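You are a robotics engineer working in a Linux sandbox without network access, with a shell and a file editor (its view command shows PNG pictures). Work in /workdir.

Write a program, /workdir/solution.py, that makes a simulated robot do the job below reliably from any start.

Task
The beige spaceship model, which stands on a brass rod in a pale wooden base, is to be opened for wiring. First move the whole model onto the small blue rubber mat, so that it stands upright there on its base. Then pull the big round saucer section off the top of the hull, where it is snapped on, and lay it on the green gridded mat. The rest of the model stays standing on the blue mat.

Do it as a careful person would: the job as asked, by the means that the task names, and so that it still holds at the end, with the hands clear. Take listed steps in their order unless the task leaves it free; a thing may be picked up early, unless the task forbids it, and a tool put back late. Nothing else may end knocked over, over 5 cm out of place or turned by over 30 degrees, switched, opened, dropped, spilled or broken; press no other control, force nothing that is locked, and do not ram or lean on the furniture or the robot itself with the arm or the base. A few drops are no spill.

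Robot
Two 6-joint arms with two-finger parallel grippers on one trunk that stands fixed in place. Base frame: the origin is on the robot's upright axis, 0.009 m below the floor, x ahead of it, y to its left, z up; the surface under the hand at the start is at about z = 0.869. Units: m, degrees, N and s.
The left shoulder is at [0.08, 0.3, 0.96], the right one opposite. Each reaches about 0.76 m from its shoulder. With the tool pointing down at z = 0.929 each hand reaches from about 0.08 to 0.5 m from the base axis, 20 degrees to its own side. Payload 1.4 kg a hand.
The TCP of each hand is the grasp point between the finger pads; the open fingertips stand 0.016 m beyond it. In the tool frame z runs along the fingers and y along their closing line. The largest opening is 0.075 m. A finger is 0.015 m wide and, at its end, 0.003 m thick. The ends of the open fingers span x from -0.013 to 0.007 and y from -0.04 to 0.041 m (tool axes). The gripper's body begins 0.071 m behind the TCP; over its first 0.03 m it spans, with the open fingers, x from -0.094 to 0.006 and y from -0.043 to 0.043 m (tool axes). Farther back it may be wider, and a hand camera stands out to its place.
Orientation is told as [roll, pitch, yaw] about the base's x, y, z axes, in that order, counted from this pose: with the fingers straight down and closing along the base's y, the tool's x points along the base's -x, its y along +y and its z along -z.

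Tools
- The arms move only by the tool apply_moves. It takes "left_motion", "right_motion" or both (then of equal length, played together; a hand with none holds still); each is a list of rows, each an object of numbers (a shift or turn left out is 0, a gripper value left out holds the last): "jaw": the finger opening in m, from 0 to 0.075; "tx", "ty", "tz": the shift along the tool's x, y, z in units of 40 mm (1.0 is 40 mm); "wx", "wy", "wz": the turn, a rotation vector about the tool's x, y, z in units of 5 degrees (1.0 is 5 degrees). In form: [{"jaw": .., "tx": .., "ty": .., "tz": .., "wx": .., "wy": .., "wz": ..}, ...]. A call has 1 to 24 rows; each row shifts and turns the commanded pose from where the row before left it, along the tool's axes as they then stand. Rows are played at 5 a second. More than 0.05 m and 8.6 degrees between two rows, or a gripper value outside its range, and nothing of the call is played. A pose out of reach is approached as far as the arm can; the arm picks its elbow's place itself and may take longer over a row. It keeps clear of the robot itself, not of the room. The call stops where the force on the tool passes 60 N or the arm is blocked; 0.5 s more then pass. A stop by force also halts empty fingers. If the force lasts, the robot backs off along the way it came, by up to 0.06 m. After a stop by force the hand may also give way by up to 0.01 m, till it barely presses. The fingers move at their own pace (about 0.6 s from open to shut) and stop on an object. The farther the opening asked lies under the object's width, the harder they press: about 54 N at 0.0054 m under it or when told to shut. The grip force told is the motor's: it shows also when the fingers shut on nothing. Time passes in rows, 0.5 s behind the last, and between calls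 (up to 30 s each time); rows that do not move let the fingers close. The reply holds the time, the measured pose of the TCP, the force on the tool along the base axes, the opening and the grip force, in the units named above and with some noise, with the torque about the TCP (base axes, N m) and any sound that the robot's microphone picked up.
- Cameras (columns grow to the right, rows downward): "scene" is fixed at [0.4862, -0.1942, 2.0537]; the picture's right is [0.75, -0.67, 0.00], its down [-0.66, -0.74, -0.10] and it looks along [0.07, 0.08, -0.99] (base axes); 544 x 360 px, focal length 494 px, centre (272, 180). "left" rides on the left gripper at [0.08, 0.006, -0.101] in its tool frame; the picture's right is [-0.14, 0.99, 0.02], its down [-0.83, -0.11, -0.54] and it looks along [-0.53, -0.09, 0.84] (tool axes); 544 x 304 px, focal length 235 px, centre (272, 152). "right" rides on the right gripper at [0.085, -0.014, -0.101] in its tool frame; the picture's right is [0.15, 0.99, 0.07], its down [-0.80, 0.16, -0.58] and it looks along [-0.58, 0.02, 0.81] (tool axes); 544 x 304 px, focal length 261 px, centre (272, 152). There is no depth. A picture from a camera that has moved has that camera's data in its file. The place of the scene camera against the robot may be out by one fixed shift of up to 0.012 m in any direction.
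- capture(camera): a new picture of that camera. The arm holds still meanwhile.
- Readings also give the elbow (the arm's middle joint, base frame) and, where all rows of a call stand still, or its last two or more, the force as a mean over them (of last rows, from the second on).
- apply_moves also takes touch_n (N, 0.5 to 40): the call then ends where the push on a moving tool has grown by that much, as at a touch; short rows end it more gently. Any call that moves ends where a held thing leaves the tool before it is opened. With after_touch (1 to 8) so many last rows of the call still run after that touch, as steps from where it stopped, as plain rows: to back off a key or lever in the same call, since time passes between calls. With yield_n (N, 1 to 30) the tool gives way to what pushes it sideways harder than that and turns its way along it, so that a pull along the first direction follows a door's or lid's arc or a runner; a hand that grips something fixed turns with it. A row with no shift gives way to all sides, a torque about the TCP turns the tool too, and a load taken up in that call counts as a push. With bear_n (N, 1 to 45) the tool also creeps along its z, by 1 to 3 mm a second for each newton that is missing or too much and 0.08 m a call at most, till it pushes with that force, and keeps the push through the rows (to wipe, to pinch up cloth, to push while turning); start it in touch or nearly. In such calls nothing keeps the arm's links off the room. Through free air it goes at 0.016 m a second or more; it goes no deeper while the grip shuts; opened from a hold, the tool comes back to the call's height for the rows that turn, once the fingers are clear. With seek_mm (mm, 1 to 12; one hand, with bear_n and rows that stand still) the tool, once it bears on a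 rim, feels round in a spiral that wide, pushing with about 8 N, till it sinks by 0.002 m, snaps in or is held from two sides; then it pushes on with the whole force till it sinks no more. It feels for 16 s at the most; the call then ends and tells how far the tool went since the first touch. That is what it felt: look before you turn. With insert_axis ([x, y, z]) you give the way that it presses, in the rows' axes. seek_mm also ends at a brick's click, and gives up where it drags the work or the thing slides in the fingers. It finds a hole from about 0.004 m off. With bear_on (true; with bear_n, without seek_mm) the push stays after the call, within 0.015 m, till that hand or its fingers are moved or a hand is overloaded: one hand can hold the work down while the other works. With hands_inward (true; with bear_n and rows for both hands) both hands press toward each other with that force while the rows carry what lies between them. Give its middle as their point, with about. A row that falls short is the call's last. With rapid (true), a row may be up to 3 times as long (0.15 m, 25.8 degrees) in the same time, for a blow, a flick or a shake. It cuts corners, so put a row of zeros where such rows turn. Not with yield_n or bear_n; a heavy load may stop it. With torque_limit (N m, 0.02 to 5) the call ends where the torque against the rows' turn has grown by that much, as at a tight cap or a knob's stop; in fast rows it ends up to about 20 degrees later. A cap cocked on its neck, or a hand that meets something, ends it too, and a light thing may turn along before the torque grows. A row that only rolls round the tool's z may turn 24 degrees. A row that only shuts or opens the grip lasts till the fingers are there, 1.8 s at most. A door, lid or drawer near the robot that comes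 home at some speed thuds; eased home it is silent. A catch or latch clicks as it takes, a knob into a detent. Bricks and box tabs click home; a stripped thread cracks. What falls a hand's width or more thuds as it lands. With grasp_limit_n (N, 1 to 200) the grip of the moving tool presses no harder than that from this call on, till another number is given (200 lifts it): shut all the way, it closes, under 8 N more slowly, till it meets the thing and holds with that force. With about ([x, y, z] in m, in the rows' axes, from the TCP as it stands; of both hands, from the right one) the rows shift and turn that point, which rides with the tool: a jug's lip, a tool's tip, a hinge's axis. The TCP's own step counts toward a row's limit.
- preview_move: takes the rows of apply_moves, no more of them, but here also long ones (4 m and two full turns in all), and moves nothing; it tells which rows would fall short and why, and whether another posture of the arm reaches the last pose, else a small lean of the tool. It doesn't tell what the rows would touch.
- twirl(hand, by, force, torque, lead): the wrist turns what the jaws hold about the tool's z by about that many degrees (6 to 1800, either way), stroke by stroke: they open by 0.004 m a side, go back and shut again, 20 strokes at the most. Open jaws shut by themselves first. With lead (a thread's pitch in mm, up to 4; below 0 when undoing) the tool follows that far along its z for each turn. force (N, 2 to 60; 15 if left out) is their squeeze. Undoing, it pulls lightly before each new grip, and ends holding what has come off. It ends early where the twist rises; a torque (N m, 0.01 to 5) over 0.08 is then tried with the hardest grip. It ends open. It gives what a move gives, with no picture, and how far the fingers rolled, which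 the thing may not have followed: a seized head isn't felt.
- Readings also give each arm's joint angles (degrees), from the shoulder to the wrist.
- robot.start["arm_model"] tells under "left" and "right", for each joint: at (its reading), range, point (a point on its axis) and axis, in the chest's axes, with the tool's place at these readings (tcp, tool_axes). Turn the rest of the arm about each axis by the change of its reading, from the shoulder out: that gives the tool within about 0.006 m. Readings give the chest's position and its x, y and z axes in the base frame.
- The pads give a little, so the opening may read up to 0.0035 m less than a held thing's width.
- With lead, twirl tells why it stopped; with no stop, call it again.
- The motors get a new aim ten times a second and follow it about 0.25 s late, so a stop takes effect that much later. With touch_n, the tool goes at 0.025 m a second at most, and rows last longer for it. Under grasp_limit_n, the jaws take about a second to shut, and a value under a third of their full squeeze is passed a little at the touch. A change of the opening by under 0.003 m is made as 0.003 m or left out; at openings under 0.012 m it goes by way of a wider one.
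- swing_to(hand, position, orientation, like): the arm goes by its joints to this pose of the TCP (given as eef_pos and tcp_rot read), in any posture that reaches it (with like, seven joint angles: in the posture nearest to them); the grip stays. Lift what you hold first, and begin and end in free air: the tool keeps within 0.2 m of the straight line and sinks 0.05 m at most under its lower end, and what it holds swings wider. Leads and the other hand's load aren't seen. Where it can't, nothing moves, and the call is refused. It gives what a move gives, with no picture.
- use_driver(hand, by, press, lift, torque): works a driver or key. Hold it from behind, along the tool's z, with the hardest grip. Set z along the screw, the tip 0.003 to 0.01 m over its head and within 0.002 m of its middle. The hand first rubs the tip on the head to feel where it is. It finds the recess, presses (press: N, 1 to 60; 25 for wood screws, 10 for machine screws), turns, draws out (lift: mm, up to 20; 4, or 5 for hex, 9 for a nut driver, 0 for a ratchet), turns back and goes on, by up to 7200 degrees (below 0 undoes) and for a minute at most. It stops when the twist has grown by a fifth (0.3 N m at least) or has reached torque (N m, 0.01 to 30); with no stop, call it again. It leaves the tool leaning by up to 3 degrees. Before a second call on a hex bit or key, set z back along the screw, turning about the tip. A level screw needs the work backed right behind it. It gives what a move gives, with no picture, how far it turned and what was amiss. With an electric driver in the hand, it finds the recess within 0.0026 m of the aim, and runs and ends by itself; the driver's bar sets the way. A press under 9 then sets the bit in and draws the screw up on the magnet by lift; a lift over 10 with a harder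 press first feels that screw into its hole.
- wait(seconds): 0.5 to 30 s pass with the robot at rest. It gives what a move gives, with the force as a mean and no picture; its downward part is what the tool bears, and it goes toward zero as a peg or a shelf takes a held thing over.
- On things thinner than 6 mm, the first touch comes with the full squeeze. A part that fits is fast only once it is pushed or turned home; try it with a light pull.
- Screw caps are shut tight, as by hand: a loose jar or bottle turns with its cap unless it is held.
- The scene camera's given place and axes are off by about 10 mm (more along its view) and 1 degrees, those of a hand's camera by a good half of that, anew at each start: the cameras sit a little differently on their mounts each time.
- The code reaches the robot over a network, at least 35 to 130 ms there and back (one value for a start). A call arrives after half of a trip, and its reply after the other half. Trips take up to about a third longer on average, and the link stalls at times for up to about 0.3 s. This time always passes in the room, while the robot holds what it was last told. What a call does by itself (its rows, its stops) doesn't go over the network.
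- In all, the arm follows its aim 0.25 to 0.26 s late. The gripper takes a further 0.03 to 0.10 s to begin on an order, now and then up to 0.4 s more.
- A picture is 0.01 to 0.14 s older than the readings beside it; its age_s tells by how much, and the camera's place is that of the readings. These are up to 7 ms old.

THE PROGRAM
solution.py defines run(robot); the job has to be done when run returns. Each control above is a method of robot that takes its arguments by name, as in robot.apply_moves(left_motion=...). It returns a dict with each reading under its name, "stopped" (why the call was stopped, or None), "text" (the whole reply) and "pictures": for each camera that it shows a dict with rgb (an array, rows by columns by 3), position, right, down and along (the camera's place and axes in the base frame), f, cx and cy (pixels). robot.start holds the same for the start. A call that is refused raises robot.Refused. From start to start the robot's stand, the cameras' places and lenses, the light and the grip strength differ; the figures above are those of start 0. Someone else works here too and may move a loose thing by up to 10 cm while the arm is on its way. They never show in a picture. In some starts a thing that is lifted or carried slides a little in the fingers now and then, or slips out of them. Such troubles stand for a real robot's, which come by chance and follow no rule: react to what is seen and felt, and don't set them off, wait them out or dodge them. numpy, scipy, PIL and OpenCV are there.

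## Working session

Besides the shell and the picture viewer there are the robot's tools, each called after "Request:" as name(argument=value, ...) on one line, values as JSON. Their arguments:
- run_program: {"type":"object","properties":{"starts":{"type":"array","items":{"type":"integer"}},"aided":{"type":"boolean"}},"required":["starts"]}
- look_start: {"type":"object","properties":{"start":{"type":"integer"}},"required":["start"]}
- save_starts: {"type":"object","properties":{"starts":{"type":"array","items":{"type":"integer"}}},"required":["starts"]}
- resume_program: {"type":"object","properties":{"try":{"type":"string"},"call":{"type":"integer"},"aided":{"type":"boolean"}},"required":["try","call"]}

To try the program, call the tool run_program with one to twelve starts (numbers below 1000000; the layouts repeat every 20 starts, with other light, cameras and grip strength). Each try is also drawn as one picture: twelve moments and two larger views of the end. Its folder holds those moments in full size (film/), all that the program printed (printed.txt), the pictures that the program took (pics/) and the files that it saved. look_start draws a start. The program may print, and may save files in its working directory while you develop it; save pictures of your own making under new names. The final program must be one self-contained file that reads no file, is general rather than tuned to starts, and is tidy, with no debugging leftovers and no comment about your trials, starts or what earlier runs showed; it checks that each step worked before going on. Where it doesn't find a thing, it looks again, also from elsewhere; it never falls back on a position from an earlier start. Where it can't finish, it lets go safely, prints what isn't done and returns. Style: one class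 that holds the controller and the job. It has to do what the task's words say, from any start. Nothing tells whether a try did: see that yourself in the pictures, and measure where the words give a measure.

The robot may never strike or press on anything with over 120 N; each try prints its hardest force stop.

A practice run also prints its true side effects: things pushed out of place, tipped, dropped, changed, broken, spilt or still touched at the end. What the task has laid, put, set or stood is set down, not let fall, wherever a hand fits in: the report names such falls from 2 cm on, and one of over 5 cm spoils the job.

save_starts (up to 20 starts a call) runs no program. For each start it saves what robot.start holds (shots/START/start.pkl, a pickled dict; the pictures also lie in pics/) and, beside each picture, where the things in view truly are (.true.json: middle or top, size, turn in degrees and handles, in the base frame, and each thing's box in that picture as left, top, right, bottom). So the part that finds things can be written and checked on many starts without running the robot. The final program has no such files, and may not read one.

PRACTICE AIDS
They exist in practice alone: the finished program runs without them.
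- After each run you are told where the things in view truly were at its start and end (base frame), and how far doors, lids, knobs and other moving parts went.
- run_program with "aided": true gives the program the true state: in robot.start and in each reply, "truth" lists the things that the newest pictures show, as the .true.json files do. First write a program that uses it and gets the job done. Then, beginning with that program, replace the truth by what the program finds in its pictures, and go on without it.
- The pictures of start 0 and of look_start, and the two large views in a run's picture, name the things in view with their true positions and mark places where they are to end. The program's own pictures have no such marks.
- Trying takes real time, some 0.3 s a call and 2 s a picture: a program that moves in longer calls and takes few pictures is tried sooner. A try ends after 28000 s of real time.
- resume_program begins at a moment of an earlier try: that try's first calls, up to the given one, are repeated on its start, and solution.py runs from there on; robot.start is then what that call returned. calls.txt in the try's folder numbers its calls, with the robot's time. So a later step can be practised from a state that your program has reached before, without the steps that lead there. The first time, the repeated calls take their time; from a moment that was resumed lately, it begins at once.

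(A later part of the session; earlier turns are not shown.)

```bash
cd /workdir && wc -l main.py && sed -n 1,520p main.py
```

```text
1031 main.py
"""Stand the spaceship model on the blue mat, pull its saucer off and lay that on the green mat.

Poses are 4 x 4 matrices in the base frame; units are m, degrees and N. The model's own frame has
its origin on the bench under the rod, x toward the saucer and z up.
"""
from itertools import product
from types import SimpleNamespace

import cv2
import numpy as np
from scipy.optimize import minimize
from scipy.spatial import ConvexHull
from scipy.spatial.transform import Rotation

SIDES = ("left", "right")
OTHER = {"left": "right", "right": "left"}
UP = np.array([0.0, 0.0, 1.0])
JOINTS = [0, 1, 3, 4, 5, 6]              # the third of the seven angles read is a dummy
BENCH_GUESS = 0.865                      # where the search begins; the height is then measured
BENCH_AREA = ((0.2, 1.0), (-0.7, 0.7))
SEEN = 0.56                              # share of an outline that a picture has to bear out

OPEN = 0.075
ROD_GRIP = 40
SAUCER_GRIP = 24                         # thin plastic: it does not stand the full squeeze
SAUCER_WEIGHT = 1.0
MOST_PULL = 24
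CARRY_HEIGHT = 0.027
STANDOFF = 0.11                          # a grasp is begun and ended this far back

MAT_SIZES = {"blue": (0.19, 0.11, 0.005), "green": (0.30, 0.22, 0.003)}
BASE_TURN = 111.8                        # the wooden base's long side, from the hull's axis
MIDDLE = np.array([-0.02, -0.008, 0.0])  # between the middles of the base and of the whole model
SEAT = np.array([0.113, 0.0, 0.368])     # the saucer's middle while it is snapped on


# ---------------------------------------------------------------- geometry

def pose(position=(0, 0, 0), axes=None):
    T = np.eye(4)
    T[:3, 3] = position
    if axes is not None:
        T[:3, :3] = axes
    return T


def turn(axis, degrees):
    return pose(axes=Rotation.from_euler(axis, degrees, degrees=True).as_matrix())


def apply(T, points):
    return np.asarray(points, float) @ T[:3, :3].T + T[:3, 3]


def heading(vector):
    return np.degrees(np.arctan2(vector[1], vector[0]))


def wrap(degrees, period=360):
    return (degrees + period / 2) % period - period / 2


def upright(T):
    return pose(T[:3, 3]) @ turn("z", heading(T[:, 0]))


def difference(A, B):
    """The shift and the rotation vector (radians) that lead from pose A to pose B."""
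    return np.r_[B[:3, 3] - A[:3, 3], Rotation.from_matrix(B[:3, :3] @ A[:3, :3].T).as_rotvec()]


def apart(A, B):
    """The distance and the angle between two poses."""
    step = difference(A, B)
    return np.array([np.linalg.norm(step[:3]), np.degrees(np.linalg.norm(step[3:]))])


def displaced(T, step, pivot):
    """A pose turned about the pivot and then shifted; step is as difference gives it."""
    return pose(pivot + step[:3], Rotation.from_rotvec(step[3:]).as_matrix()) @ pose(-pivot) @ T


def between(A, B, share):
    return displaced(A, share * difference(A, B), A[:3, 3])


def grasp_at(point, azimuth, beyond, dip=0, roll=0):
    """The tool aimed at a point, dip degrees under level, with its TCP that far beyond the point."""
    return (pose(point) @ turn("z", azimuth) @ pose((beyond, 0, 0))
            @ turn("y", 90 + dip) @ turn("z", roll))


def backed(T, distance):
    """The tool drawn back on the level."""
    return pose(-distance * turn("z", heading(T[:, 2]))[:3, 0]) @ T


def ring(centre, radius):
    angles = np.arange(16) * np.pi / 8
    return centre + radius * np.c_[np.cos(angles), np.sin(angles), np.zeros(16)]


def box(xs, ys, zs):
    return np.array(list(product(xs, ys, zs)), float)


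# ---------------------------------------------------------------- shapes

def shape_of(solids, lines=()):
    """Convex solids (by their corners) and closed lines on them, each with the way it faces."""
    return SimpleNamespace(
        solids=solids, lines=lines, corners=np.vstack(solids + [line for line, _ in lines]),
        faces=[np.unique(ConvexHull(solid).equations.round(6), axis=0) for solid in solids])


def rod_at(height):
    """The rod's middle at a height: it leans a little."""
    return np.array([0.009, -0.03, 0.0]) * (0.28 - height) + height * UP


def hull_parts():
    base = apply(pose((0.0015, -0.0085, 0)) @ turn("z", BASE_TURN),
                 box((-0.1055, 0.1055), (-0.057, 0.057), (0, 0.07)))
    rod = np.vstack([ring(rod_at(z), 0.005) for z in np.linspace(0.07, 0.288, 6)])
    angles = np.linspace(0, np.pi, 13)
    across, down = (np.sign(v) * np.abs(v) ** 0.8 for v in (np.cos(angles), np.sin(angles)))
    hull = np.vstack([np.c_[np.full(13, x), width * across, 0.343 - depth * down] for x, width, depth in (
        (-0.2055, 0.02, 0.0225), (-0.16, 0.03, 0.032), (-0.11, 0.033, 0.043), (-0.055, 0.038, 0.0515),
        (0, 0.04, 0.055), (0.055, 0.039, 0.0535), (0.109, 0.031, 0.043))])
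    wings = np.vstack([box((x,), (-y, y), (0.341, 0.343))
                       for x, y in ((-0.001, 0.035), (-0.036, 0.072), (-0.087, 0.0685), (-0.181, 0.024))])
    tape = box((-0.198, -0.143), (-0.01, 0.014), (0.343,))[[0, 1, 3, 2]]
    collar = ring(rod_at(0.288), 0.01)
    return [rod, base, hull, wings], [(base[[1, 3, 7, 5]], UP), (tape, UP), (collar, -UP)]


def saucer_parts(middle):
    def rings(*profile):
        return [ring(middle + z * UP, radius) for radius, z in profile]

    lens = rings((0.111, -0.0035), (0.111, 0.005), (0.07, -0.013), (0.07, 0.0125), (0.03, -0.0205), (0.03, 0.0195))
    dome = rings((0.03, 0.0195), (0.03, 0.0205), (0.015, 0.027))
    band = rings((0.0845, 0.008), (0.0755, 0.01))
    return [np.vstack(lens), np.vstack(dome)], [(line, UP) for line in band]


def whole_parts():
    neck = box((0.004, 0.085), (-0.031, 0.031), (0.343, 0.36))
    (hull, hull_lines), (saucer, saucer_lines) = hull_parts(), saucer_parts(SEAT)
    return hull + saucer + [neck], hull_lines + saucer_lines


def hand_solids(opening):
    """What the gripper covers in its own camera's picture, in the tool frame."""
    y = opening / 2
    finger = np.vstack([box((-0.01, 0.007), (y, y + 0.003), (0.016,)),
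                        box((-0.055, 0.007), (y, y + 0.024), (-0.053,)),
                        box((-0.07, 0.007), (y, y + 0.024), (-0.071, -0.09))])
    return [finger, finger * (1, -1, 1), box((-0.094, 0.008), (-0.08, 0.08), (-0.1, -0.074))]


HULL = shape_of(*hull_parts())
WHOLE = shape_of(*whole_parts())
SAUCER = shape_of(*saucer_parts(np.zeros(3)))
WIRE = shape_of([box((-0.24, 0.05), (-0.06, 0.02), (0.1, 0.3))])  # where the loose wire hangs
FINGER_EDGE = np.array([(-0.0655, 0.038, -0.071), (-0.0067, 0.038, 0.0135), (0.0074, 0.038, 0.0135),
                        (0.0074, 0.04, 0.0135), (0.0074, 0.045, -0.014), (0.0074, 0.0613, -0.054),
                        (0.0074, 0.0613, -0.071), (0.0074, 0.038, -0.071)])
FINGERS = shape_of([], [(FINGER_EDGE * (1, sign, 1), np.array([1.0, 0, 0])) for sign in (1, -1)])
HAND_BALLS = np.array(  # x, y, z and radius, in the tool frame: fingers, rail, motors and camera
    [(x, y * sign, z, r) for sign in (1, -1) for x, y, z, r in (
        (-0.003, 0.038, 0.009, 0.008), (-0.012, 0.04, -0.022, 0.015),
        (-0.012, 0.046, -0.06, 0.018), (-0.05, 0.046, -0.06, 0.018))]
    + [(x, y, -0.09, 0.02) for x in (-0.012, -0.044, -0.076) for y in (-0.06, -0.02, 0.02, 0.06)]
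    + [(-0.044, 0, -0.13, 0.035), (-0.044, 0, -0.17, 0.04), (0.04, 0, -0.125, 0.012), (0.088, 0, -0.11, 0.022)])


def hidden_by(shape, points, eye):
    """Which points lie behind one of the shape's solids, as seen from the eye."""
    hidden = np.zeros(len(points), bool)
    for faces in shape.faces:
        rate = (eye - points) @ faces[:, :3].T
        cross = -(points @ faces[:, :3].T + faces[:, 3] + 0.0015) / np.where(np.abs(rate) < 1e-9, 1e-9, rate)
        hidden |= np.where(rate < 0, cross, 0).max(1, initial=0) < np.where(rate < 0, 1, cross).min(1, initial=1)
    return hidden


def obstacle(shape, T):
    """The face planes of a shape's solids in the base frame."""
    return [faces @ np.linalg.inv(T) for faces in shape.faces]


# ---------------------------------------------------------------- pictures

def camera_pose(picture):
    axes = Rotation.from_matrix(np.c_[picture["right"], picture["down"], picture["along"]])
    return pose(picture["position"], axes.as_matrix())


def view_of(picture, camera):
    """A picture with its camera's pose, its edges and a mask of the part that may be used."""
    rgb = np.asarray(picture["rgb"], np.float32) / 255
    lab = cv2.GaussianBlur(cv2.cvtColor(rgb, cv2.COLOR_RGB2Lab), (0, 0), 0.9)
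    gx, gy = (cv2.Sobel(lab, cv2.CV_32F, *order, scale=0.125) for order in ((1, 0), (0, 1)))
    power = (gx * gx + gy * gy).sum(2)
    noise = float(np.clip(4 * np.percentile(power, 30), 0.1, 1.5))
    # Edge directions are kept as doubled angles, so that polarity and contrast hardly matter.
    grain = np.dstack([(gx * gx - gy * gy).sum(2), 2 * (gx * gy).sum(2)]) / (power + noise)[..., None]
    free = np.zeros(power.shape, np.uint8)
    free[2:-2, 2:-2] = 1
    return SimpleNamespace(rgb=rgb, grain=grain, contrast=np.sqrt(power), free=free, f=picture["f"],
                           eye=camera[:3, 3], axes=camera[:3, :3],
                           centre=np.float32([picture["cx"], picture["cy"]]) - 0.5)


def project(view, points):
    local = (points - view.eye) @ view.axes
    return view.centre + view.f * local[..., :2] / np.maximum(local[..., 2:], 0.005)


def depth_of(view, points):
    return (points - view.eye) @ view.axes[:, 2]


def sample(image, pixels, how=cv2.INTER_LINEAR):
    return cv2.remap(image, np.ascontiguousarray(pixels, np.float32), None, how)


def without(view, solids, margin=3):
    """The view with the part masked that some solids cover."""
    free = view.free.copy()
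    for solid in solids:
        ahead = solid[depth_of(view, solid) > 0.005]
        if len(ahead) > 2:
            border = cv2.convexHull(project(view, ahead).round().astype(np.int32))
            cv2.fillConvexPoly(free, border, 0)
            cv2.polylines(free, [border], True, 0, 2 * margin)
    return SimpleNamespace(**{**vars(view), "free": free})


def outline(view, shape, T, step):
    """Points every few pixels along those edges of a shape that the view would show."""
    corners, eye = apply(T, shape.corners), apply(np.linalg.inv(T), view.eye)
    pixels, depth = project(view, corners), depth_of(view, corners)
    loops, first = [], 0
    for solid in shape.solids:
        ids = first + np.flatnonzero(depth[first:first + len(solid)] > 0.01)
        if len(ids) > 2:
            loops.append(ids[cv2.convexHull(pixels[ids].astype(np.float32), returnPoints=False)[:, 0]])
        first += len(solid)
    for line, facing in shape.lines:
        ids, ray = first + np.arange(len(line)), eye - line.mean(0)
        if ray @ facing > 0.15 * np.linalg.norm(ray) and depth[ids].min() > 0.01:
            loops.append(ids)
        first += len(line)
    points, along = [np.zeros((0, 3))], [np.zeros((0, 2))]
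    for loop in loops:
        lengths = np.linalg.norm(pixels[np.roll(loop, -1)] - pixels[loop], axis=1)
        ends = np.cumsum(lengths)
        at = np.arange(step / 2, ends[-1], step)
        k = np.searchsorted(ends, at)
        a, b, s = loop[k], np.roll(loop, -1)[k], 1 - (ends[k] - at) / lengths[k]
        s = s * depth[a] / (s * depth[a] + (1 - s) * depth[b])
        points.append(corners[a] + s[:, None] * (corners[b] - corners[a]))
        along.append(pixels[b] - pixels[a])
    points, along = np.vstack(points), np.vstack(along)
    pixels = project(view, points)
    keep = (np.abs(pixels - view.centre) < view.centre + 40).all(1)
    keep[keep] = ~hidden_by(shape, apply(np.linalg.inv(T), points[keep]), eye)
    angle = np.arctan2(along[keep, 0], -along[keep, 1])
    return SimpleNamespace(points=points[keep], pixels=pixels[keep], normal=np.c_[np.cos(angle), np.sin(angle)],
                           grain=np.c_[np.cos(2 * angle), np.sin(2 * angle)])


def match(view, edge, reach):
    """For each outline point, the distance to a like edge in the picture, and the belief in it."""
    offsets = np.arange(-np.ceil(2.5 * reach) - 1, np.ceil(2.5 * reach) + 1.1, 0.5)
    across = edge.pixels[:, None] + offsets[:, None] * edge.normal[:, None]
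    likeness = np.maximum((sample(view.grain, across) * edge.grain[:, None]).sum(2), 0)
    likeness *= sample(view.free, across, cv2.INTER_NEAREST)
    contrast = sample(view.contrast, across, cv2.INTER_CUBIC)
    peak = (contrast[:, 1:-1] >= contrast[:, 2:]) & (contrast[:, 1:-1] > contrast[:, :-2])
    weight = (likeness ** 3 * np.sqrt(np.clip(contrast, 0, 6)))[:, 1:-1] * peak
    weight *= np.exp(-0.5 * (offsets[1:-1] / reach) ** 2)
    total = weight.sum(1)
    return weight @ offsets[1:-1] / (total + 1e-9), total / (total + 0.15)


def soft_edges(view, blur):
    return cv2.GaussianBlur(view.grain * view.free[..., None], (0, 0), blur)


def agreement(view, field, edge, steps, pivot):
    """How well an outline lies on the picture's edges after each of many displacements."""
    every = 1 + len(edge.points) // 220
    levers = (edge.points[::every] - pivot).T.astype(np.float32)
    turns = (view.axes.T @ Rotation.from_rotvec(steps[:, 3:]).as_matrix()).astype(np.float32)
    local = turns @ levers + ((pivot + steps[:, :3] - view.eye) @ view.axes).astype(np.float32)[..., None]
    pixels = (view.f * local[:, :2] / np.maximum(local[:, 2:], 0.005)).transpose(0, 2, 1) + view.centre
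    found = sample(field, pixels).reshape(len(steps), -1)
    return found @ edge.grain[::every].astype(np.float32).ravel() / levers.shape[1]


def refine(view, shape, T, guess, pivot, spread):
    """Draw a pose onto the edges near it. Gives it with the numbers of matched and of visible points."""
    for reach in (3, 2, 2, 1.4, 1.4, 1, 1, 1, 1):
        edge = outline(view, shape, T, 3)
        if len(edge.points) < 10:
            return T, 0.0, 1
        gap, belief = match(view, edge, reach)
        slope = np.stack([((project(view, edge.points + 1e-4 * axis) - edge.pixels) * edge.normal).sum(1)
                          for axis in np.eye(3)], 1) * 1e4
        J = np.c_[slope, np.cross(edge.points - pivot, slope)] * spread
        drift = difference(pose(pivot), T @ np.linalg.inv(guess) @ pose(pivot)) / spread
        W = J.T * belief / (2 * reach ** 2)
        T = displaced(T, spread * np.linalg.solve(W @ J + np.eye(6), W @ gap - drift), pivot)
    return T, belief.sum(), int(sample(view.free, edge.pixels[None], cv2.INTER_NEAREST).sum())


def fit(view, shape, guess, pivot, shift, swing):
    """The best pose near a guess that may be out by shift, and by swing about the pivot.

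    Gives the pose and the share of its visible outline that the picture bears out.
    """
    spread = np.r_[np.ones(3) * shift, np.ones(3) * np.radians(swing)]
    edge = outline(view, shape, guess, 6)
    if len(edge.points) < 15:
        return guess, 0.0
    random = np.random.default_rng(0)
    draws = random.normal(size=(12000, 6))
    for blur, keep, scatter in ((3.5, 120, 0.25), (2.2, 80, 0.12), (1.2, 300, 0)):
        score = agreement(view, soft_edges(view, blur), edge, draws * spread, pivot)
        draws = draws[np.argsort(0.003 * (draws ** 2).sum(1) - score)[:keep]]
        if scatter:
            draws = np.vstack([draws, np.repeat(draws, 50, 0) + scatter * random.normal(size=(50 * keep, 6))])
    results = [refine(view, shape, guess, guess, pivot, spread)]
    while len(draws) and len(results) < 7:
        results.append(refine(view, shape, displaced(guess, draws[0] * spread, pivot), guess, pivot, spread))
        draws = draws[np.linalg.norm(draws - draws[0], axis=1) > 0.8]
    T, matched, visible = max(results, key=lambda result: result[1] - 0.25 * result[2])
    return T, matched / max(visible, 120)


def search(view, shape, height, headings, tilt):
    """Look for a shape all over the bench. Gives what fit gives."""
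    field, tile = soft_edges(view, 3), 0.2
    offsets = np.linspace(-tile / 2, tile / 2, 19)
    steps = np.c_[box(offsets, offsets, (0,)), np.zeros((len(offsets) ** 2, 3))]
    found = []
    for x, y in product(*(np.arange(low + tile / 2, high, tile) for low, high in BENCH_AREA)):
        here = []
        for azimuth in headings:
            T = pose((x, y, height)) @ turn("z", azimuth)
            edge = outline(view, shape, T, 12)
            if len(edge.points) > 25:
                score = agreement(view, field, edge, steps, T[:3, 3]) * np.sqrt(len(edge.points))
                here.append((score.max(), pose(steps[score.argmax(), :3]) @ T))
        found += sorted(here, key=lambda item: -item[0])[:3]
    best = sorted(found, key=lambda item: -item[0])[:6]
    return max((fit(view, shape, T, apply(T, shape.corners.mean(0)), 0.014, (tilt, tilt, 5)) for _, T in best),
               key=lambda result: result[1], default=(None, 0.0))


def find_mat(view, colour, height, known):
    """A mat's place, heading and scale from the pixels of its colour; None where it isn't seen.

    Masked pixels count neither way, so a known mat is kept as long as nothing speaks against it.
    """
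    red, green, blue = (cv2.GaussianBlur(view.rgb, (0, 0), 0.7) + 0.02).transpose(2, 0, 1)
    coloured = (blue > 1.25 * red) & (blue > green) if colour == "blue" else (green > 1.17 * red) & (green > blue)
    cell, corner = 0.004, np.array([low for low, _ in BENCH_AREA])
    x, y = np.meshgrid(*(np.arange(low, high, cell) for low, high in BENCH_AREA))
    votes = sample((2 * coloured.astype(np.float32) - 1) * view.free,
                   project(view, np.dstack([x, y, np.full(x.shape, height)])))
    size = np.array(MAT_SIZES[colour][:2])

    def cover(mat, x, y):
        c, s = np.cos(np.radians(mat[2])), np.sin(np.radians(mat[2]))
        u, v = c * (x - mat[0]) + s * (y - mat[1]), c * (y - mat[1]) - s * (x - mat[0])
        return np.prod([np.clip((half - np.abs(w)) / cell + 0.5, 0, 1)
                        for half, w in zip(mat[3] * size / 2, (u, v))], axis=0) * cell ** 2 / size.prod()

    def score(mat):
        return float((cover(mat, x, y) * votes).sum())

    scale = 1.0 if known is None else known[3]
    patch = np.meshgrid(*[np.arange(-50, 51) * cell] * 2)
    places = []
    for angle in range(0, 180, 6):
        _, value, _, at = cv2.minMaxLoc(cv2.filter2D(votes, -1, cover((0, 0, angle, scale), *patch),
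                                                     borderType=cv2.BORDER_CONSTANT)
                                        - cv2.filter2D(np.maximum(votes, 0), -1,
                                                       cover((0, 0, angle, 1.5 * scale), *patch)
                                                       - cover((0, 0, angle, 1.15 * scale), *patch)))
        places.append((value, np.r_[corner + cell * np.array(at), angle, scale]))
    start = max(places, key=lambda item: item[0])[1]
    unit = np.array([0.01, 0.01, 4, 0.05 if known is None else 0.0])
    mat = start + unit * minimize(lambda d: 0.001 * d @ d - score(start + unit * d), np.zeros(4),
                                  method="Powell", options={"xtol": 0.02, "ftol": 1e-3}).x
    if known is not None and score(mat) < score(known) + 0.03 and score(known) > -0.03:
        return known
    return mat if score(mat) > (0.5 if known is None else 0.05) else None


def mat_pose(mat, height):
    return pose((mat[0], mat[1], height)) @ turn("z", mat[2])


# ---------------------------------------------------------------- arms

def arm_of(model, chest):
    """An arm's kinematics, and the state of its control.

    aim: the joint angles wanted; command: those told to the soft joints, which also hold the
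    bias (steady error) and the give under load (the upward force that the tool is to exert).
    """
    at = np.array(model["at"])[JOINTS]
    axes = np.array(model["axis"])[JOINTS] @ chest[:3, :3].T
    tool = Rotation.from_matrix(np.transpose(model["tool_axes"])).as_matrix()
    return SimpleNamespace(at=at, limits=np.array(model["range"])[JOINTS].T,
                           points=apply(chest, np.array(model["point"])[JOINTS]),
                           axes=axes / np.linalg.norm(axes, axis=1)[:, None],
                           tool=chest @ pose(model["tcp"], tool),
                           aim=at, command=at, bias=np.zeros(6), load=0.0, camera=None)


def chain(arm, q):
    """The tool's pose, and a point on each joint's axis and the axis itself."""
    T, points, axes = np.eye(4), [], []
    turns = Rotation.from_rotvec(arm.axes * np.radians(q - arm.at)[:, None]).as_matrix()
    for point, axis, R in zip(arm.points, arm.axes, turns):
        points.append(apply(T, point))
        axes.append(T[:3, :3] @ axis)
        T = T @ pose(point - R @ point, R)
    return T @ arm.tool, np.array(points), np.array(axes)


def forward(arm, q):
    return chain(arm, q)[0]


def inverse(arm, T, q=None):
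    """The joint angles for a tool pose, nearest to q; None where it is out of reach."""
    if q is None:
        wrist = apply(T, (-0.044, 0, -0.166)) - arm.points[0]
        q = np.array([arm.axes[0, 2] * heading(wrist), 10, 110, -20, 90, 0])
    for _ in range(40):
        tool, points, axes = chain(arm, q)
        error = difference(tool, T) * (1, 1, 1, 0.2, 0.2, 0.2)
        if np.linalg.norm(error) < 2e-4:
            return q
        J = np.c_[np.cross(axes, tool[:3, 3] - points), 0.2 * axes].T
        step = np.degrees(J.T @ np.linalg.solve(J @ J.T + 3e-5 * np.eye(6), error))
        q = np.clip(q + step * min(1, 25 / np.abs(step).max()), *arm.limits)
    return None


def easy(arm, q):
    """Whether a posture leaves room for corrections and for the joints' give."""
    return q is not None and bool(np.all((q > arm.limits[0] + (40, 25, 34, 14, 16, 5))
                                         & (q < arm.limits[1] - (60, 10, 4, 6, 16, 5))))


def give(arm, q, load):
    """The lead that the joints' command needs for the tool to press upward with that force."""
    tool, points, axes = chain(arm, q)
    return np.degrees(np.cross(axes, tool[:3, 3] - points)[:, 2] * load / (80, 80, 80, 10, 10, 10))


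def balls(arm, q):
    """Balls (x, y, z, radius) that fill the hand and the links."""
    tool, points, axes = chain(arm, q)
    wrist = apply(tool, (-0.044, 0, -0.166))
    motor = wrist + 0.062 * axes[4] * np.sign((points[4] - wrist) @ axes[4])
    links = np.vstack([np.linspace(points[1], points[2], 5)[1:], np.linspace(points[2], points[3], 6)[1:], motor])
    return np.vstack([np.c_[apply(tool, HAND_BALLS[:, :3]), HAND_BALLS[:, 3]],
                      np.c_[links, np.full(len(links), 0.037)]])


def clearance(own, obstacles, others=None):
    """The least gap between an arm's balls and convex obstacles or another arm's balls."""
    gaps = [((own[:, :3] @ faces[:, :3].T + faces[:, 3]).max(1) - own[:, 3]).min() for faces in obstacles]
    if others is not None:
        gaps.append((np.linalg.norm(own[:, None, :3] - others[:, :3], axis=2) - own[:, 3:] - others[:, 3]).min())
    return min(gaps, default=1.0)


def paced(arm, path, speed, least):
    """One posture a row along a joint path, at speed (m a row), easing in and out."""
    poses = [forward(arm, q) for q in path]
    costs = [max(*(apart(a, b) / (speed, min(7, 300 * speed))), np.abs(p - q).max() / 8, 1e-6)
             for a, b, p, q in zip(poses, poses[1:], path, path[1:])]
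    marks = np.r_[0, np.cumsum(costs)]
    count = max(least, int(np.ceil(marks[-1])) + (2 if marks[-1] > 1 else 0))
    paces = np.minimum(np.minimum(np.arange(count) + 1, count - np.arange(count)), 3)
    at = marks[-1] * np.cumsum(paces) / paces.sum()
    return np.transpose([np.interp(at, marks, angles) for angles in np.transpose(path)])


def row_between(A, B):
    step = difference(np.eye(4), np.linalg.inv(A) @ B)
    return dict(zip(("tx", "ty", "tz", "wx", "wy", "wz"),
                    map(float, np.r_[step[:3] / 0.04, np.degrees(step[3:]) / 5])))


class ModelOpener:
    """The controller and the job. A RuntimeError tells of a step that cannot be done."""

    def __init__(self, robot):
        self.robot = robot
        self.reading = robot.start
        chest = pose(self.reading["chest position"], np.transpose(self.reading["chest axes"]))
        self.arms = {side: arm_of(self.reading["arm_model"][side], chest) for side in SIDES}
        self.scene_fix = np.eye(4)  # corrects the scene camera's given pose
        self.bench = BENCH_GUESS
        self.model = None           # the model's pose, and its shape with or without the saucer
        self.shape = WHOLE
        self.saucer = None          # the saucer's pose where it lies by itself
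        self.mats = {"blue": None, "green": None}
        self.held = {}              # "rod" or "saucer", for each hand that is shut on one
```

```bash
cd /workdir && sed -n 520,1100p main.py
```

```text
        self.held = {}              # "rod" or "saucer", for each hand that is shut on one

    # ------------------------------------------------------------ moving

    def tool(self, side):
        axes = Rotation.from_euler("xyz", self.reading[side + "_tcp_rot"], degrees=True).as_matrix()
        return pose(self.reading[side + "_eef_pos"], axes @ np.diag([-1.0, 1, -1]))

    def joints(self, side):
        read = np.array(self.reading[side + "_joint angles"])[JOINTS]
        exact = inverse(self.arms[side], self.tool(side), read)
        return read if exact is None else exact

    def aimed(self, side):
        return forward(self.arms[side], self.arms[side].aim)

    def follow(self, side, path, speed, load=None):
        """Lead the arm through postures while its load changes evenly. False where it was stopped."""
        arm = self.arms[side]
        load = arm.load if load is None else load
        aims = paced(arm, [arm.aim, *path], speed, 1 + int(2 * abs(load - arm.load)))
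        loads = np.linspace(arm.load, load, len(aims) + 1)[1:]
        rows = []
        for aim, weight in zip(aims, loads):
            command = np.clip(aim + arm.bias + give(arm, aim, weight), arm.limits[0] + 1, arm.limits[1] - 1)
            parts = 1 + int(max(apart(forward(arm, arm.command), forward(arm, command)) / (0.047, 8.2)))
            poses = [forward(arm, q) for q in np.linspace(arm.command, command, parts + 1)]
            rows += map(row_between, poses, poses[1:])
            arm.aim, arm.command, arm.load = aim, command, weight
        rows.append({"tx": 0.0})
        for first in range(0, len(rows), 24):
            self.reading = self.robot.apply_moves(**{side + "_motion": rows[first:first + 24]})
            if self.reading["stopped"] or "out of reach" in self.reading["text"]:
                self.resume(side)
                return False
        return True

    def resume(self, side):
        """Take up control from where the arm has come to rest."""
        arm = self.arms[side]
        if not self.gripping(side):
            arm.load = 0.0
        arm.aim, arm.bias = self.joints(side), np.zeros(6)
        arm.command = arm.aim + give(arm, arm.aim, arm.load)

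    def move(self, side, target, speed=0.02, load=None):
        """Move the tool in a straight line. False where it does not get all the way."""
        arm, start = self.arms[side], self.aimed(side)
        count = 1 + int(max(apart(start, target) / (0.01, 3)))
        path = [arm.aim]
        for share in np.arange(1, count + 1) / count:
            q = inverse(arm, between(start, target, share), path[-1])
            if q is None:
                break
            path.append(q)
        return self.follow(side, path, speed, load) and len(path) > count

    def bear(self, side, load):
        return self.follow(side, [self.arms[side].aim], 0.02, load)

    def settle(self, side, within=0.002):
        """Trim the command till the tool is where it is wanted."""
        arm = self.arms[side]
        for _ in range(2):
            if np.all(apart(self.tool(side), self.aimed(side)) < (within, 1.2)):
                break
            arm.bias = arm.bias + 0.8 * np.clip(arm.aim - self.joints(side), -4, 4)
            if not self.follow(side, [arm.aim], 0.02):
                return False
        return True

    def set_jaw(self, side, opening, force=ROD_GRIP):
        rows = [{"jaw": opening}, {"tx": 0.0}]
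        self.reading = self.robot.apply_moves(**{side + "_motion": rows}, grasp_limit_n=force)

    def gripping(self, side):
        return (side in self.held and self.reading[side + "_grasp_force"] > 5
                and 0.004 < self.reading[side + "_grip_width"] < 0.045)

    def obstacles(self):
        """What an arm has to keep off: the bench, the model and a saucer that lies about."""
        found = [np.array([[0, 0, 1, -self.bench]])]
        for shape, T in ((self.shape, self.model), (SAUCER, self.saucer)):
            if T is not None:
                found += obstacle(shape, T)
        return found

    def tucked(self, side):
        """Postures with the hand drawn in toward the shoulder, those turned outward first."""
        arm, outward = self.arms[side], 1 if side == "left" else -1
        return [np.array([arm.axes[0, 2] * outward * azimuth, *bend, 90, 0])
                for azimuth in (50, 70, 30, 90, 10, -10, -30, -50, -70)
                for bend in ((-45, 145, 10), (-45, 165, -20), (-40, 115, 35))]

    def route(self, side, goal):
        """The shortest of some joint paths to a posture that keeps clear of things, or None."""
        arm, other = self.arms[side], self.arms[OTHER[side]]
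        obstacles, others = self.obstacles(), balls(other, other.aim)

        def gap(q):
            return clearance(balls(arm, q), obstacles, others)

        def length(stops):
            return (np.abs(np.diff(stops, axis=0)) * (1, 1, 1, 0.6, 0.5, 0.3)).max(1).sum()

        vias = [np.r_[q[:5], roll] for q in self.tucked(side) for roll in (arm.aim[5], goal[5])]
        near_start, near_goal = (sorted(vias, key=lambda q: length([end, q]))[:10] for end in (arm.aim, goal))
        ways = [[arm.aim, *via, goal] for via in [(), *zip(vias), *product(near_start, near_goal)]]
        for margin in (0.035, 0.012):
            need = min(margin, gap(arm.aim) - 0.002, gap(goal) - 0.002)
            for stops in sorted(ways, key=lambda way: length(way) + 5 * len(way)):
                path = np.vstack([np.linspace(a, b, 2 + int(np.abs(b - a).max() / 3))[1:]
                                  for a, b in zip(stops, stops[1:])])
                if all(gap(q) >= need for q in path):
                    return path
        return None

    def travel(self, side, goal):
        path = None if goal is None else self.route(side, goal)
        return path is not None and self.follow(side, path, 0.04)

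    def park(self, side, also_clear_of=()):
        """Draw an arm in, well away from the model and from other poses that it will take."""
        arm, obstacles = self.arms[side], self.obstacles()[1:]
        for T in [] if self.model is None else [self.model, *also_clear_of]:
            obstacles += obstacle(self.shape, T) + obstacle(WIRE, T)
        places = sorted(self.tucked(side), key=lambda q: -min(clearance(balls(arm, q), obstacles), 0.12))
        return np.abs(places[0] - arm.aim).max() < 1 or any(self.travel(side, q) for q in places[:4])

    # ------------------------------------------------------------ seeing

    def calibrate(self, side):
        """Find where a hand's camera truly sits, from its picture of the open fingers."""
        arm, best = self.arms[side], 0.0
        for _ in range(3):
            picture, tool = self.robot.capture(camera=side)["pictures"][side], self.tool(side)
            view = view_of(picture, camera_pose(picture))
            seen, share = fit(view, FINGERS, tool, view.eye, 0.005, 0.15)
            if share > best:
                best, arm.camera = share, np.linalg.inv(seen) @ camera_pose(picture)
            if best > SEEN:
                return
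            self.follow(side, [arm.aim - (0, 0, 10, 10, 0, 0)], 0.04)
        raise RuntimeError(f"the {side} camera does not show the fingers")

    def look(self, camera):
        """A new view, with the robot's own parts masked."""
        picture = self.robot.capture(camera=camera)["pictures"][camera]
        if camera == "scene":
            view, solids = view_of(picture, self.scene_fix @ camera_pose(picture)), []
        else:
            tool = self.tool(camera)
            view = view_of(picture, tool @ self.arms[camera].camera)
            solids = [apply(tool, solid) for solid in hand_solids(self.reading[camera + "_grip_width"])]
        return without(view, solids)

    def views(self):
        """Ever more views of the bench: from the scene camera, then from the free hands."""
        yield "scene", self.look("scene")
        free = [side for side in SIDES if side not in self.held]
        for side in free:
            self.park(side)
        yield "scene", self.look("scene")
        for side, azimuth in product(free, (0, -35)):
            arm, outward = self.arms[side], 1 if side == "left" else -1
            if self.travel(side, np.array([arm.axes[0, 2] * outward * azimuth, -25, 105, 60, 90, 0])):
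                yield side, self.look(side)

    def register(self, change):
        """Move the scene camera's pose, and with it all that it has shown."""
        self.scene_fix = change @ self.scene_fix
        self.model = change @ self.model
        self.bench += change[2, 3]
        for colour, mat in self.mats.items():
            if mat is not None:
                self.mats[colour] = mat + np.r_[change[:2, 3], 0, 0]

    def see_model(self, camera, view):
        """Find the standing model in a view: near its last place, else anywhere on the bench."""
        first, share = self.model is None, 0.0
        tilt = 3 if camera != "scene" else 0.8 if first else 0.15
        if not first:
            T, share = fit(view, self.shape, self.model, self.model[:3, 3], (0.012, 0.012, 0.004), (tilt, tilt, 3))
        if share < SEEN + 0.1:
            T, share = search(view, self.shape, self.bench, range(0, 360, 8), max(tilt, 0.5))
        if share < SEEN:
            return False
        self.model = upright(T)
        if first and camera == "scene":
            self.model[2, 3] = self.bench
            self.scene_fix = self.model @ np.linalg.inv(T)
        return True

    def see_mat(self, colour, camera, view):
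        """Find a mat in a view, minding what the model, the saucer and the arms hide of it."""
        solids = [apply(T, solid) for shape, T in ((self.shape, self.model), (SAUCER, self.saucer))
                  if T is not None for solid in shape.solids]
        cube = box(*[(-1, 1)] * 3)
        solids += [ball[:3] + (ball[3] + 0.004) * cube
                   for side in SIDES if side != camera for ball in balls(self.arms[side], self.joints(side))]
        mat = find_mat(without(view, solids), colour, self.bench + MAT_SIZES[colour][2], self.mats[colour])
        if mat is not None:
            self.mats[colour] = mat
        return mat is not None

    def see_saucer(self, camera, view):
        """Find the saucer where it lies by itself."""
        share = 0.0
        if self.saucer is not None:
            T, share = fit(view, SAUCER, self.saucer, self.saucer[:3, 3], (0.015, 0.015, 0.006), (6, 6, 8))
        if share < SEEN + 0.1:
            T, share = search(view, SAUCER, self.bench + 0.028, (0, 11), 6)
        if share >= SEEN:
            self.saucer = T
        return share >= SEEN

    def survey(self):
        """Find the model, the mats and a loose saucer, from elsewhere if need be."""
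        wanted = {"the model": self.see_model}
        if self.shape is HULL:
            wanted["the saucer"] = self.see_saucer
        wanted["the blue mat"] = lambda *seen: self.see_mat("blue", *seen)
        wanted["the green mat"] = lambda *seen: self.see_mat("green", *seen)
        for camera, view in self.views():
            wanted = {name: see for name, see in wanted.items() if not see(camera, view)}
            if not wanted:
                return
        raise RuntimeError("no camera shows " + " or ".join(wanted))

    def off_mat(self, colour, point):
        """How far a point is from a mat's middle, along the mat and across it."""
        return np.abs(apply(np.linalg.inv(mat_pose(self.mats[colour], 0)), point)[:2])

    def model_placed(self):
        return (self.model is not None and self.mats["blue"] is not None
                and np.linalg.norm(self.off_mat("blue", apply(self.model, MIDDLE))) < 0.015)

    def saucer_placed(self):
        return self.saucer is not None and np.all(self.off_mat("green", self.saucer[:3, 3]) < (0.06, 0.035))

    # ------------------------------------------------------------ planning

    def posture(self, side, tool, obstacles, others=None):
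        """The posture for a grasp, if the arm can go in and out clear of things; else None."""
        arm, q = self.arms[side], None
        for distance in (0, STANDOFF / 2, STANDOFF, 0):
            q = inverse(arm, backed(tool, distance), q)
            if not easy(arm, q) or clearance(balls(arm, q), obstacles) < 0.006:
                return None
            if clearance(balls(arm, q), [], others) < 0.015:
                return None
        return q

    def plan_lay(self, side):
        """The tool's pose that lays the saucer in the middle of the green mat, or None."""
        arm, other = self.arms[side], self.arms[OTHER[side]]
        middle = np.r_[self.mats["green"][:2], self.bench + 0.058]
        outward = heading(middle - arm.points[1])
        roll = 90 if side == "right" else -90
        for offset in sorted(range(-60, 61, 5), key=abs):
            tool = grasp_at(middle, outward + offset, -0.068, 22, roll)
            if (self.posture(side, tool, [], balls(other, other.aim)) is not None
                    and easy(arm, inverse(arm, pose(0.1 * UP) @ tool))):
                return tool
        return None

    def plan_pull(self, model):
        """The hand that pulls, its grasp on the rim and the other hand's on the rod, or None."""
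        hull, whole = obstacle(HULL, model), obstacle(WHOLE, model)[1:]
        for side, azimuth in product(("right", "left"), (75, 85, 65, 95, 105, 115, 125, 140)):
            sign = 1 if side == "right" else -1
            rim = grasp_at(SEAT, sign * azimuth, -0.072, roll=sign * 90)
            q = self.posture(side, model @ rim, hull)
            if q is None:
                continue
            for angle, height in product((35, 25, 45, 55, 65, 15, 80, -25, -40), (0.16, 0.19, 0.14)):
                rod = grasp_at(rod_at(height), sign * angle, 0.02)
                if self.posture(OTHER[side], model @ rod, whole, balls(self.arms[side], q)) is not None:
                    return side, rim, rod
        return None

    def goal(self, azimuth):
        """The model's pose on the blue mat."""
        top = np.r_[self.mats["blue"][:2], self.bench + MAT_SIZES["blue"][2]]
        return pose(top) @ turn("z", azimuth) @ pose(-MIDDLE)

    def plan_carry(self):
        """The hand, its grasp on the rod and the model's heading on the mat.

        The base is turned toward the mat's length as far as leaves the saucer within easy reach.
        """
        now = heading(self.model[:, 0])

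        def cost(change):
            return max(abs(wrap(now + change + BASE_TURN - self.mats["blue"][2], 180)), 30) + 0.3 * abs(change)

        grasps = [(side, grasp_at(rod_at(0.192), angle, 0.02)) for side in SIDES for angle in range(-175, 180, 10)]
        starts = [self.posture(side, self.model @ rod, obstacle(self.shape, self.model)[1:]) for side, rod in grasps]
        for change in sorted(range(-90, 91, 10), key=cost):
            goal, options = self.goal(now + change), []
            if self.shape is WHOLE and self.plan_pull(goal) is None:
                continue
            for (side, rod), start in zip(grasps, starts):
                end = None if start is None else self.posture(side, goal @ rod, obstacle(self.shape, goal)[1:])
                if end is not None:
                    strain = sum((q[4] - 90) ** 2 + 4 * max(0, 70 - q[2]) ** 2 for q in (start, end))
                    options.append((strain, side, rod))
            if options:
                return *min(options, key=lambda option: option[0])[1:], now + change
        raise RuntimeError("no hand can carry the model to the blue mat")

    # ------------------------------------------------------------ the steps

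    def approach(self, side, grasp):
        """Bring the open fingers round a place on the model, led by the hand's own camera."""
        arm, before = self.arms[side], self.model
        if not self.travel(side, inverse(arm, backed(self.model @ grasp, STANDOFF))):
            return False
        if not self.held and (not self.see_model("scene", self.look("scene"))
                              or np.any(apart(before, self.model) > (0.012, 4))):
            return False
        seen, doubt = self.model, (0.013, 3)
        for distance in (STANDOFF, 0.065, 0, 0, 0, None):
            tool = self.tool(side)
            seen, share = fit(self.look(side), self.shape, seen, tool[:3, 3], *doubt)
            if share < SEEN - 0.06:
                break
            doubt, target = (0.006, 1.2), seen @ grasp
            miss = np.abs(apply(np.linalg.inv(tool), target[:3, 3]))
            if np.all(miss < np.array([0.005, 0.002, 0.005]) * (2 if distance is None else 1)):
                self.register(pose(target[:3, 3] - (self.model @ grasp)[:3, 3]))
                return True
            if distance is None or not self.move(side, backed(target, distance), 0.012):
                break
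            self.settle(side, 0.004 if distance else 0.0015)
        self.withdraw(side)
        return False

    def take(self, side, grasp, what):
        """Grasp the rod or the saucer's rim, and check by the opening that it is held."""
        if not self.approach(side, grasp):
            return False
        self.held[side] = what
        self.set_jaw(side, 0.0, ROD_GRIP if what == "rod" else SAUCER_GRIP)
        if self.gripping(side):
            return True
        self.let_go(side)
        return False

    def withdraw(self, side):
        self.move(side, backed(self.aimed(side), STANDOFF), 0.015)

    def let_go(self, side):
        """Take the strain off a hand, open it and draw it back."""
        if self.arms[side].load:
            self.bear(side, 0.0)
        self.set_jaw(side, OPEN, SAUCER_GRIP)
        self.held.pop(side, None)
        self.settle(side, 0.005)
        self.withdraw(side)

    def lift(self, side):
        """Take over the model's weight, whatever it is, till it leaves the bench."""
        height = self.tool(side)[2, 3]
        for load in np.arange(5.0, 17.0):
            if not self.bear(side, load) or not self.gripping(side):
                return False
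            if self.tool(side)[2, 3] > height + 0.007:
                return self.move(side, pose(CARRY_HEIGHT * UP) @ self.aimed(side), 0.006, load - 1.5)
        return False

    def carry(self, side, azimuth):
        """Carry the model low over the bench, leg by leg, watching it and the mat, and set it down."""
        arm, bias = self.arms[side], self.arms[side].bias
        hold = np.linalg.inv(self.model) @ self.tool(side)
        ground = self.model[2, 3]
        going = self.lift(side)
        for _ in range(12):
            going = going and self.settle(side, 0.004) and self.gripping(side)
            if not going:
                break
            view, tool = self.look("scene"), self.tool(side)
            guess = tool @ np.linalg.inv(hold)
            seen, share = fit(view, self.shape, guess, tool[:3, 3], (0.004, 0.004, 0.012), (1.5, 1.5, 5))
            self.model = seen if share > SEEN else guess
            slip = difference(guess, self.model)
            if abs(slip[2]) > 0.008 or abs(slip[5]) > np.radians(4):
                hold = np.linalg.inv(displaced(guess, slip * (0, 0, 1, 0, 0, 1), guess[:3, 3])) @ tool
            self.see_mat("blue", "scene", view)
            goal = self.goal(azimuth)
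            over = pose((CARRY_HEIGHT - MAT_SIZES["blue"][2]) * UP) @ goal @ hold
            distance, angle = apart(self.aimed(side), over)
            ground = goal[2, 3] if distance < 0.08 else self.bench
            if (distance < 0.003 and angle < 3) or hold[2, 3] > 0.225:
                break
            leg = between(self.aimed(side), over, 1 / np.ceil(distance / 0.11 + 1e-6))
            leg[2, 3] = over[2, 3]
            going = self.move(side, leg, 0.012)
        if self.gripping(side):
            down = self.aimed(side)
            down[2, 3] = ground + hold[2, 3] - 0.002
            self.move(side, down, 0.004)
            arm.bias = bias
        self.model = upright(self.aimed(side) @ np.linalg.inv(hold))
        self.model[2, 3] = ground

    def move_model(self):
        side, rod, azimuth = self.plan_carry()
        self.park(OTHER[side], [between(self.model, self.goal(azimuth), share) for share in (0.5, 1)])
        if self.take(side, rod, "rod"):
            self.carry(side, azimuth)
            self.let_go(side)

    def pull(self, side):
        """Pull upward ever harder, with the other hand pressing down, till the saucer comes off."""
        holder, start = OTHER[side], self.aimed(side)
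        height = self.tool(side)[2, 3]
        for force in np.arange(4.0, MOST_PULL + 1, 1.5):
            if self.arms[holder].load > -force - 1:
                self.bear(holder, -force - 5)
            going = self.bear(side, force)
            if not going or not self.gripping(side) or self.tool(side)[2, 3] > height + 0.02:
                break
        if "pop" in self.reading["text"] or self.tool(side)[2, 3] > height + 0.035:
            self.shape = HULL
            self.move(side, pose(0.05 * UP) @ start, load=SAUCER_WEIGHT)
        else:
            self.bear(side, 0.0)
        self.bear(holder, 0.0)
        return self.shape is HULL and self.gripping(side)

    def lay(self, side, hold):
        """Bring the held saucer over the green mat, lower it till the mat bears it, and let go."""
        self.see_mat("green", "scene", self.look("scene"))
        down = self.plan_lay(side)
        if down is None:
            raise RuntimeError("the green mat is out of reach")
        start = self.aimed(side)
        high = pose(np.r_[down[:2, 3], min(start[2, 3], down[2, 3] + 0.33)]) @ turn("z", heading(down[:, 2]) - heading(start[:, 2])) @ pose(axes=start[:3, :3])
        going = self.move(side, high, 0.02) and self.move(side, pose(0.06 * UP) @ down, 0.018)
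        for _ in range(3):
            if not (going and self.settle(side, 0.004) and self.gripping(side)):
                break
            view, tool = self.look("scene"), self.tool(side)
            guess = tool @ np.linalg.inv(hold)
            seen, share = fit(view, SAUCER, guess, tool[:3, 3], 0.009, (5, 5, 10))
            self.saucer = seen if share > SEEN - 0.06 else guess
            self.see_mat("green", "scene", view)
            miss = np.r_[self.mats["green"][:2] - self.saucer[:2, 3], 0]
            if np.linalg.norm(miss) < 0.008:
                break
            going = self.move(side, pose(miss) @ self.aimed(side), 0.012)
        if self.gripping(side):
            self.move(side, pose(-0.06 * UP) @ self.aimed(side), 0.005, 0.0)
        self.saucer = pose(np.r_[(self.tool(side) @ np.linalg.inv(hold))[:2, 3], self.bench + 0.028])
        self.set_jaw(side, 0.04, SAUCER_GRIP)
        self.set_jaw(side, 0.062, SAUCER_GRIP)
        self.held.pop(side)
        self.withdraw(side)
        self.move(side, pose(0.08 * UP) @ self.aimed(side))
        self.set_jaw(side, OPEN)

    def open_model(self):
        plan = self.plan_pull(self.model)
        if plan is None:
            raise RuntimeError("the hands cannot reach both the rod and the saucer")
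        side, rim, rod = plan
        if not self.travel(side, inverse(self.arms[side], backed(self.model @ rim, STANDOFF))):
            self.park(side)
        if not self.take(OTHER[side], rod, "rod"):
            return
        if self.take(side, rim, "saucer"):
            hold = np.linalg.inv(self.model @ pose(SEAT)) @ self.tool(side)
            if self.pull(side):
                self.lay(side, hold)
            else:
                self.let_go(side)
        self.let_go(OTHER[side])

    def get_ready(self):
        for side in SIDES:
            raised = self.aimed(side)
            raised[2, 3] = max(raised[2, 3], self.bench + 0.1)
            self.move(side, raised, 0.04)
            self.park(side)
            self.calibrate(side)

    def work(self):
        self.get_ready()
        for _ in range(12):
            self.survey()
            if not self.model_placed():
                self.move_model()
            elif self.shape is WHOLE:
                self.open_model()
            else:
                break

    def run(self):
        try:
            self.work()
        except (RuntimeError, self.robot.Refused) as trouble:
            print("Stopped:", trouble)
        for side in list(self.held):
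            self.let_go(side)
        for side in reversed(SIDES):
            self.park(side)
        print(self.model_placed(), self.saucer_placed())


def run(robot):
    ModelOpener(robot).run()
```

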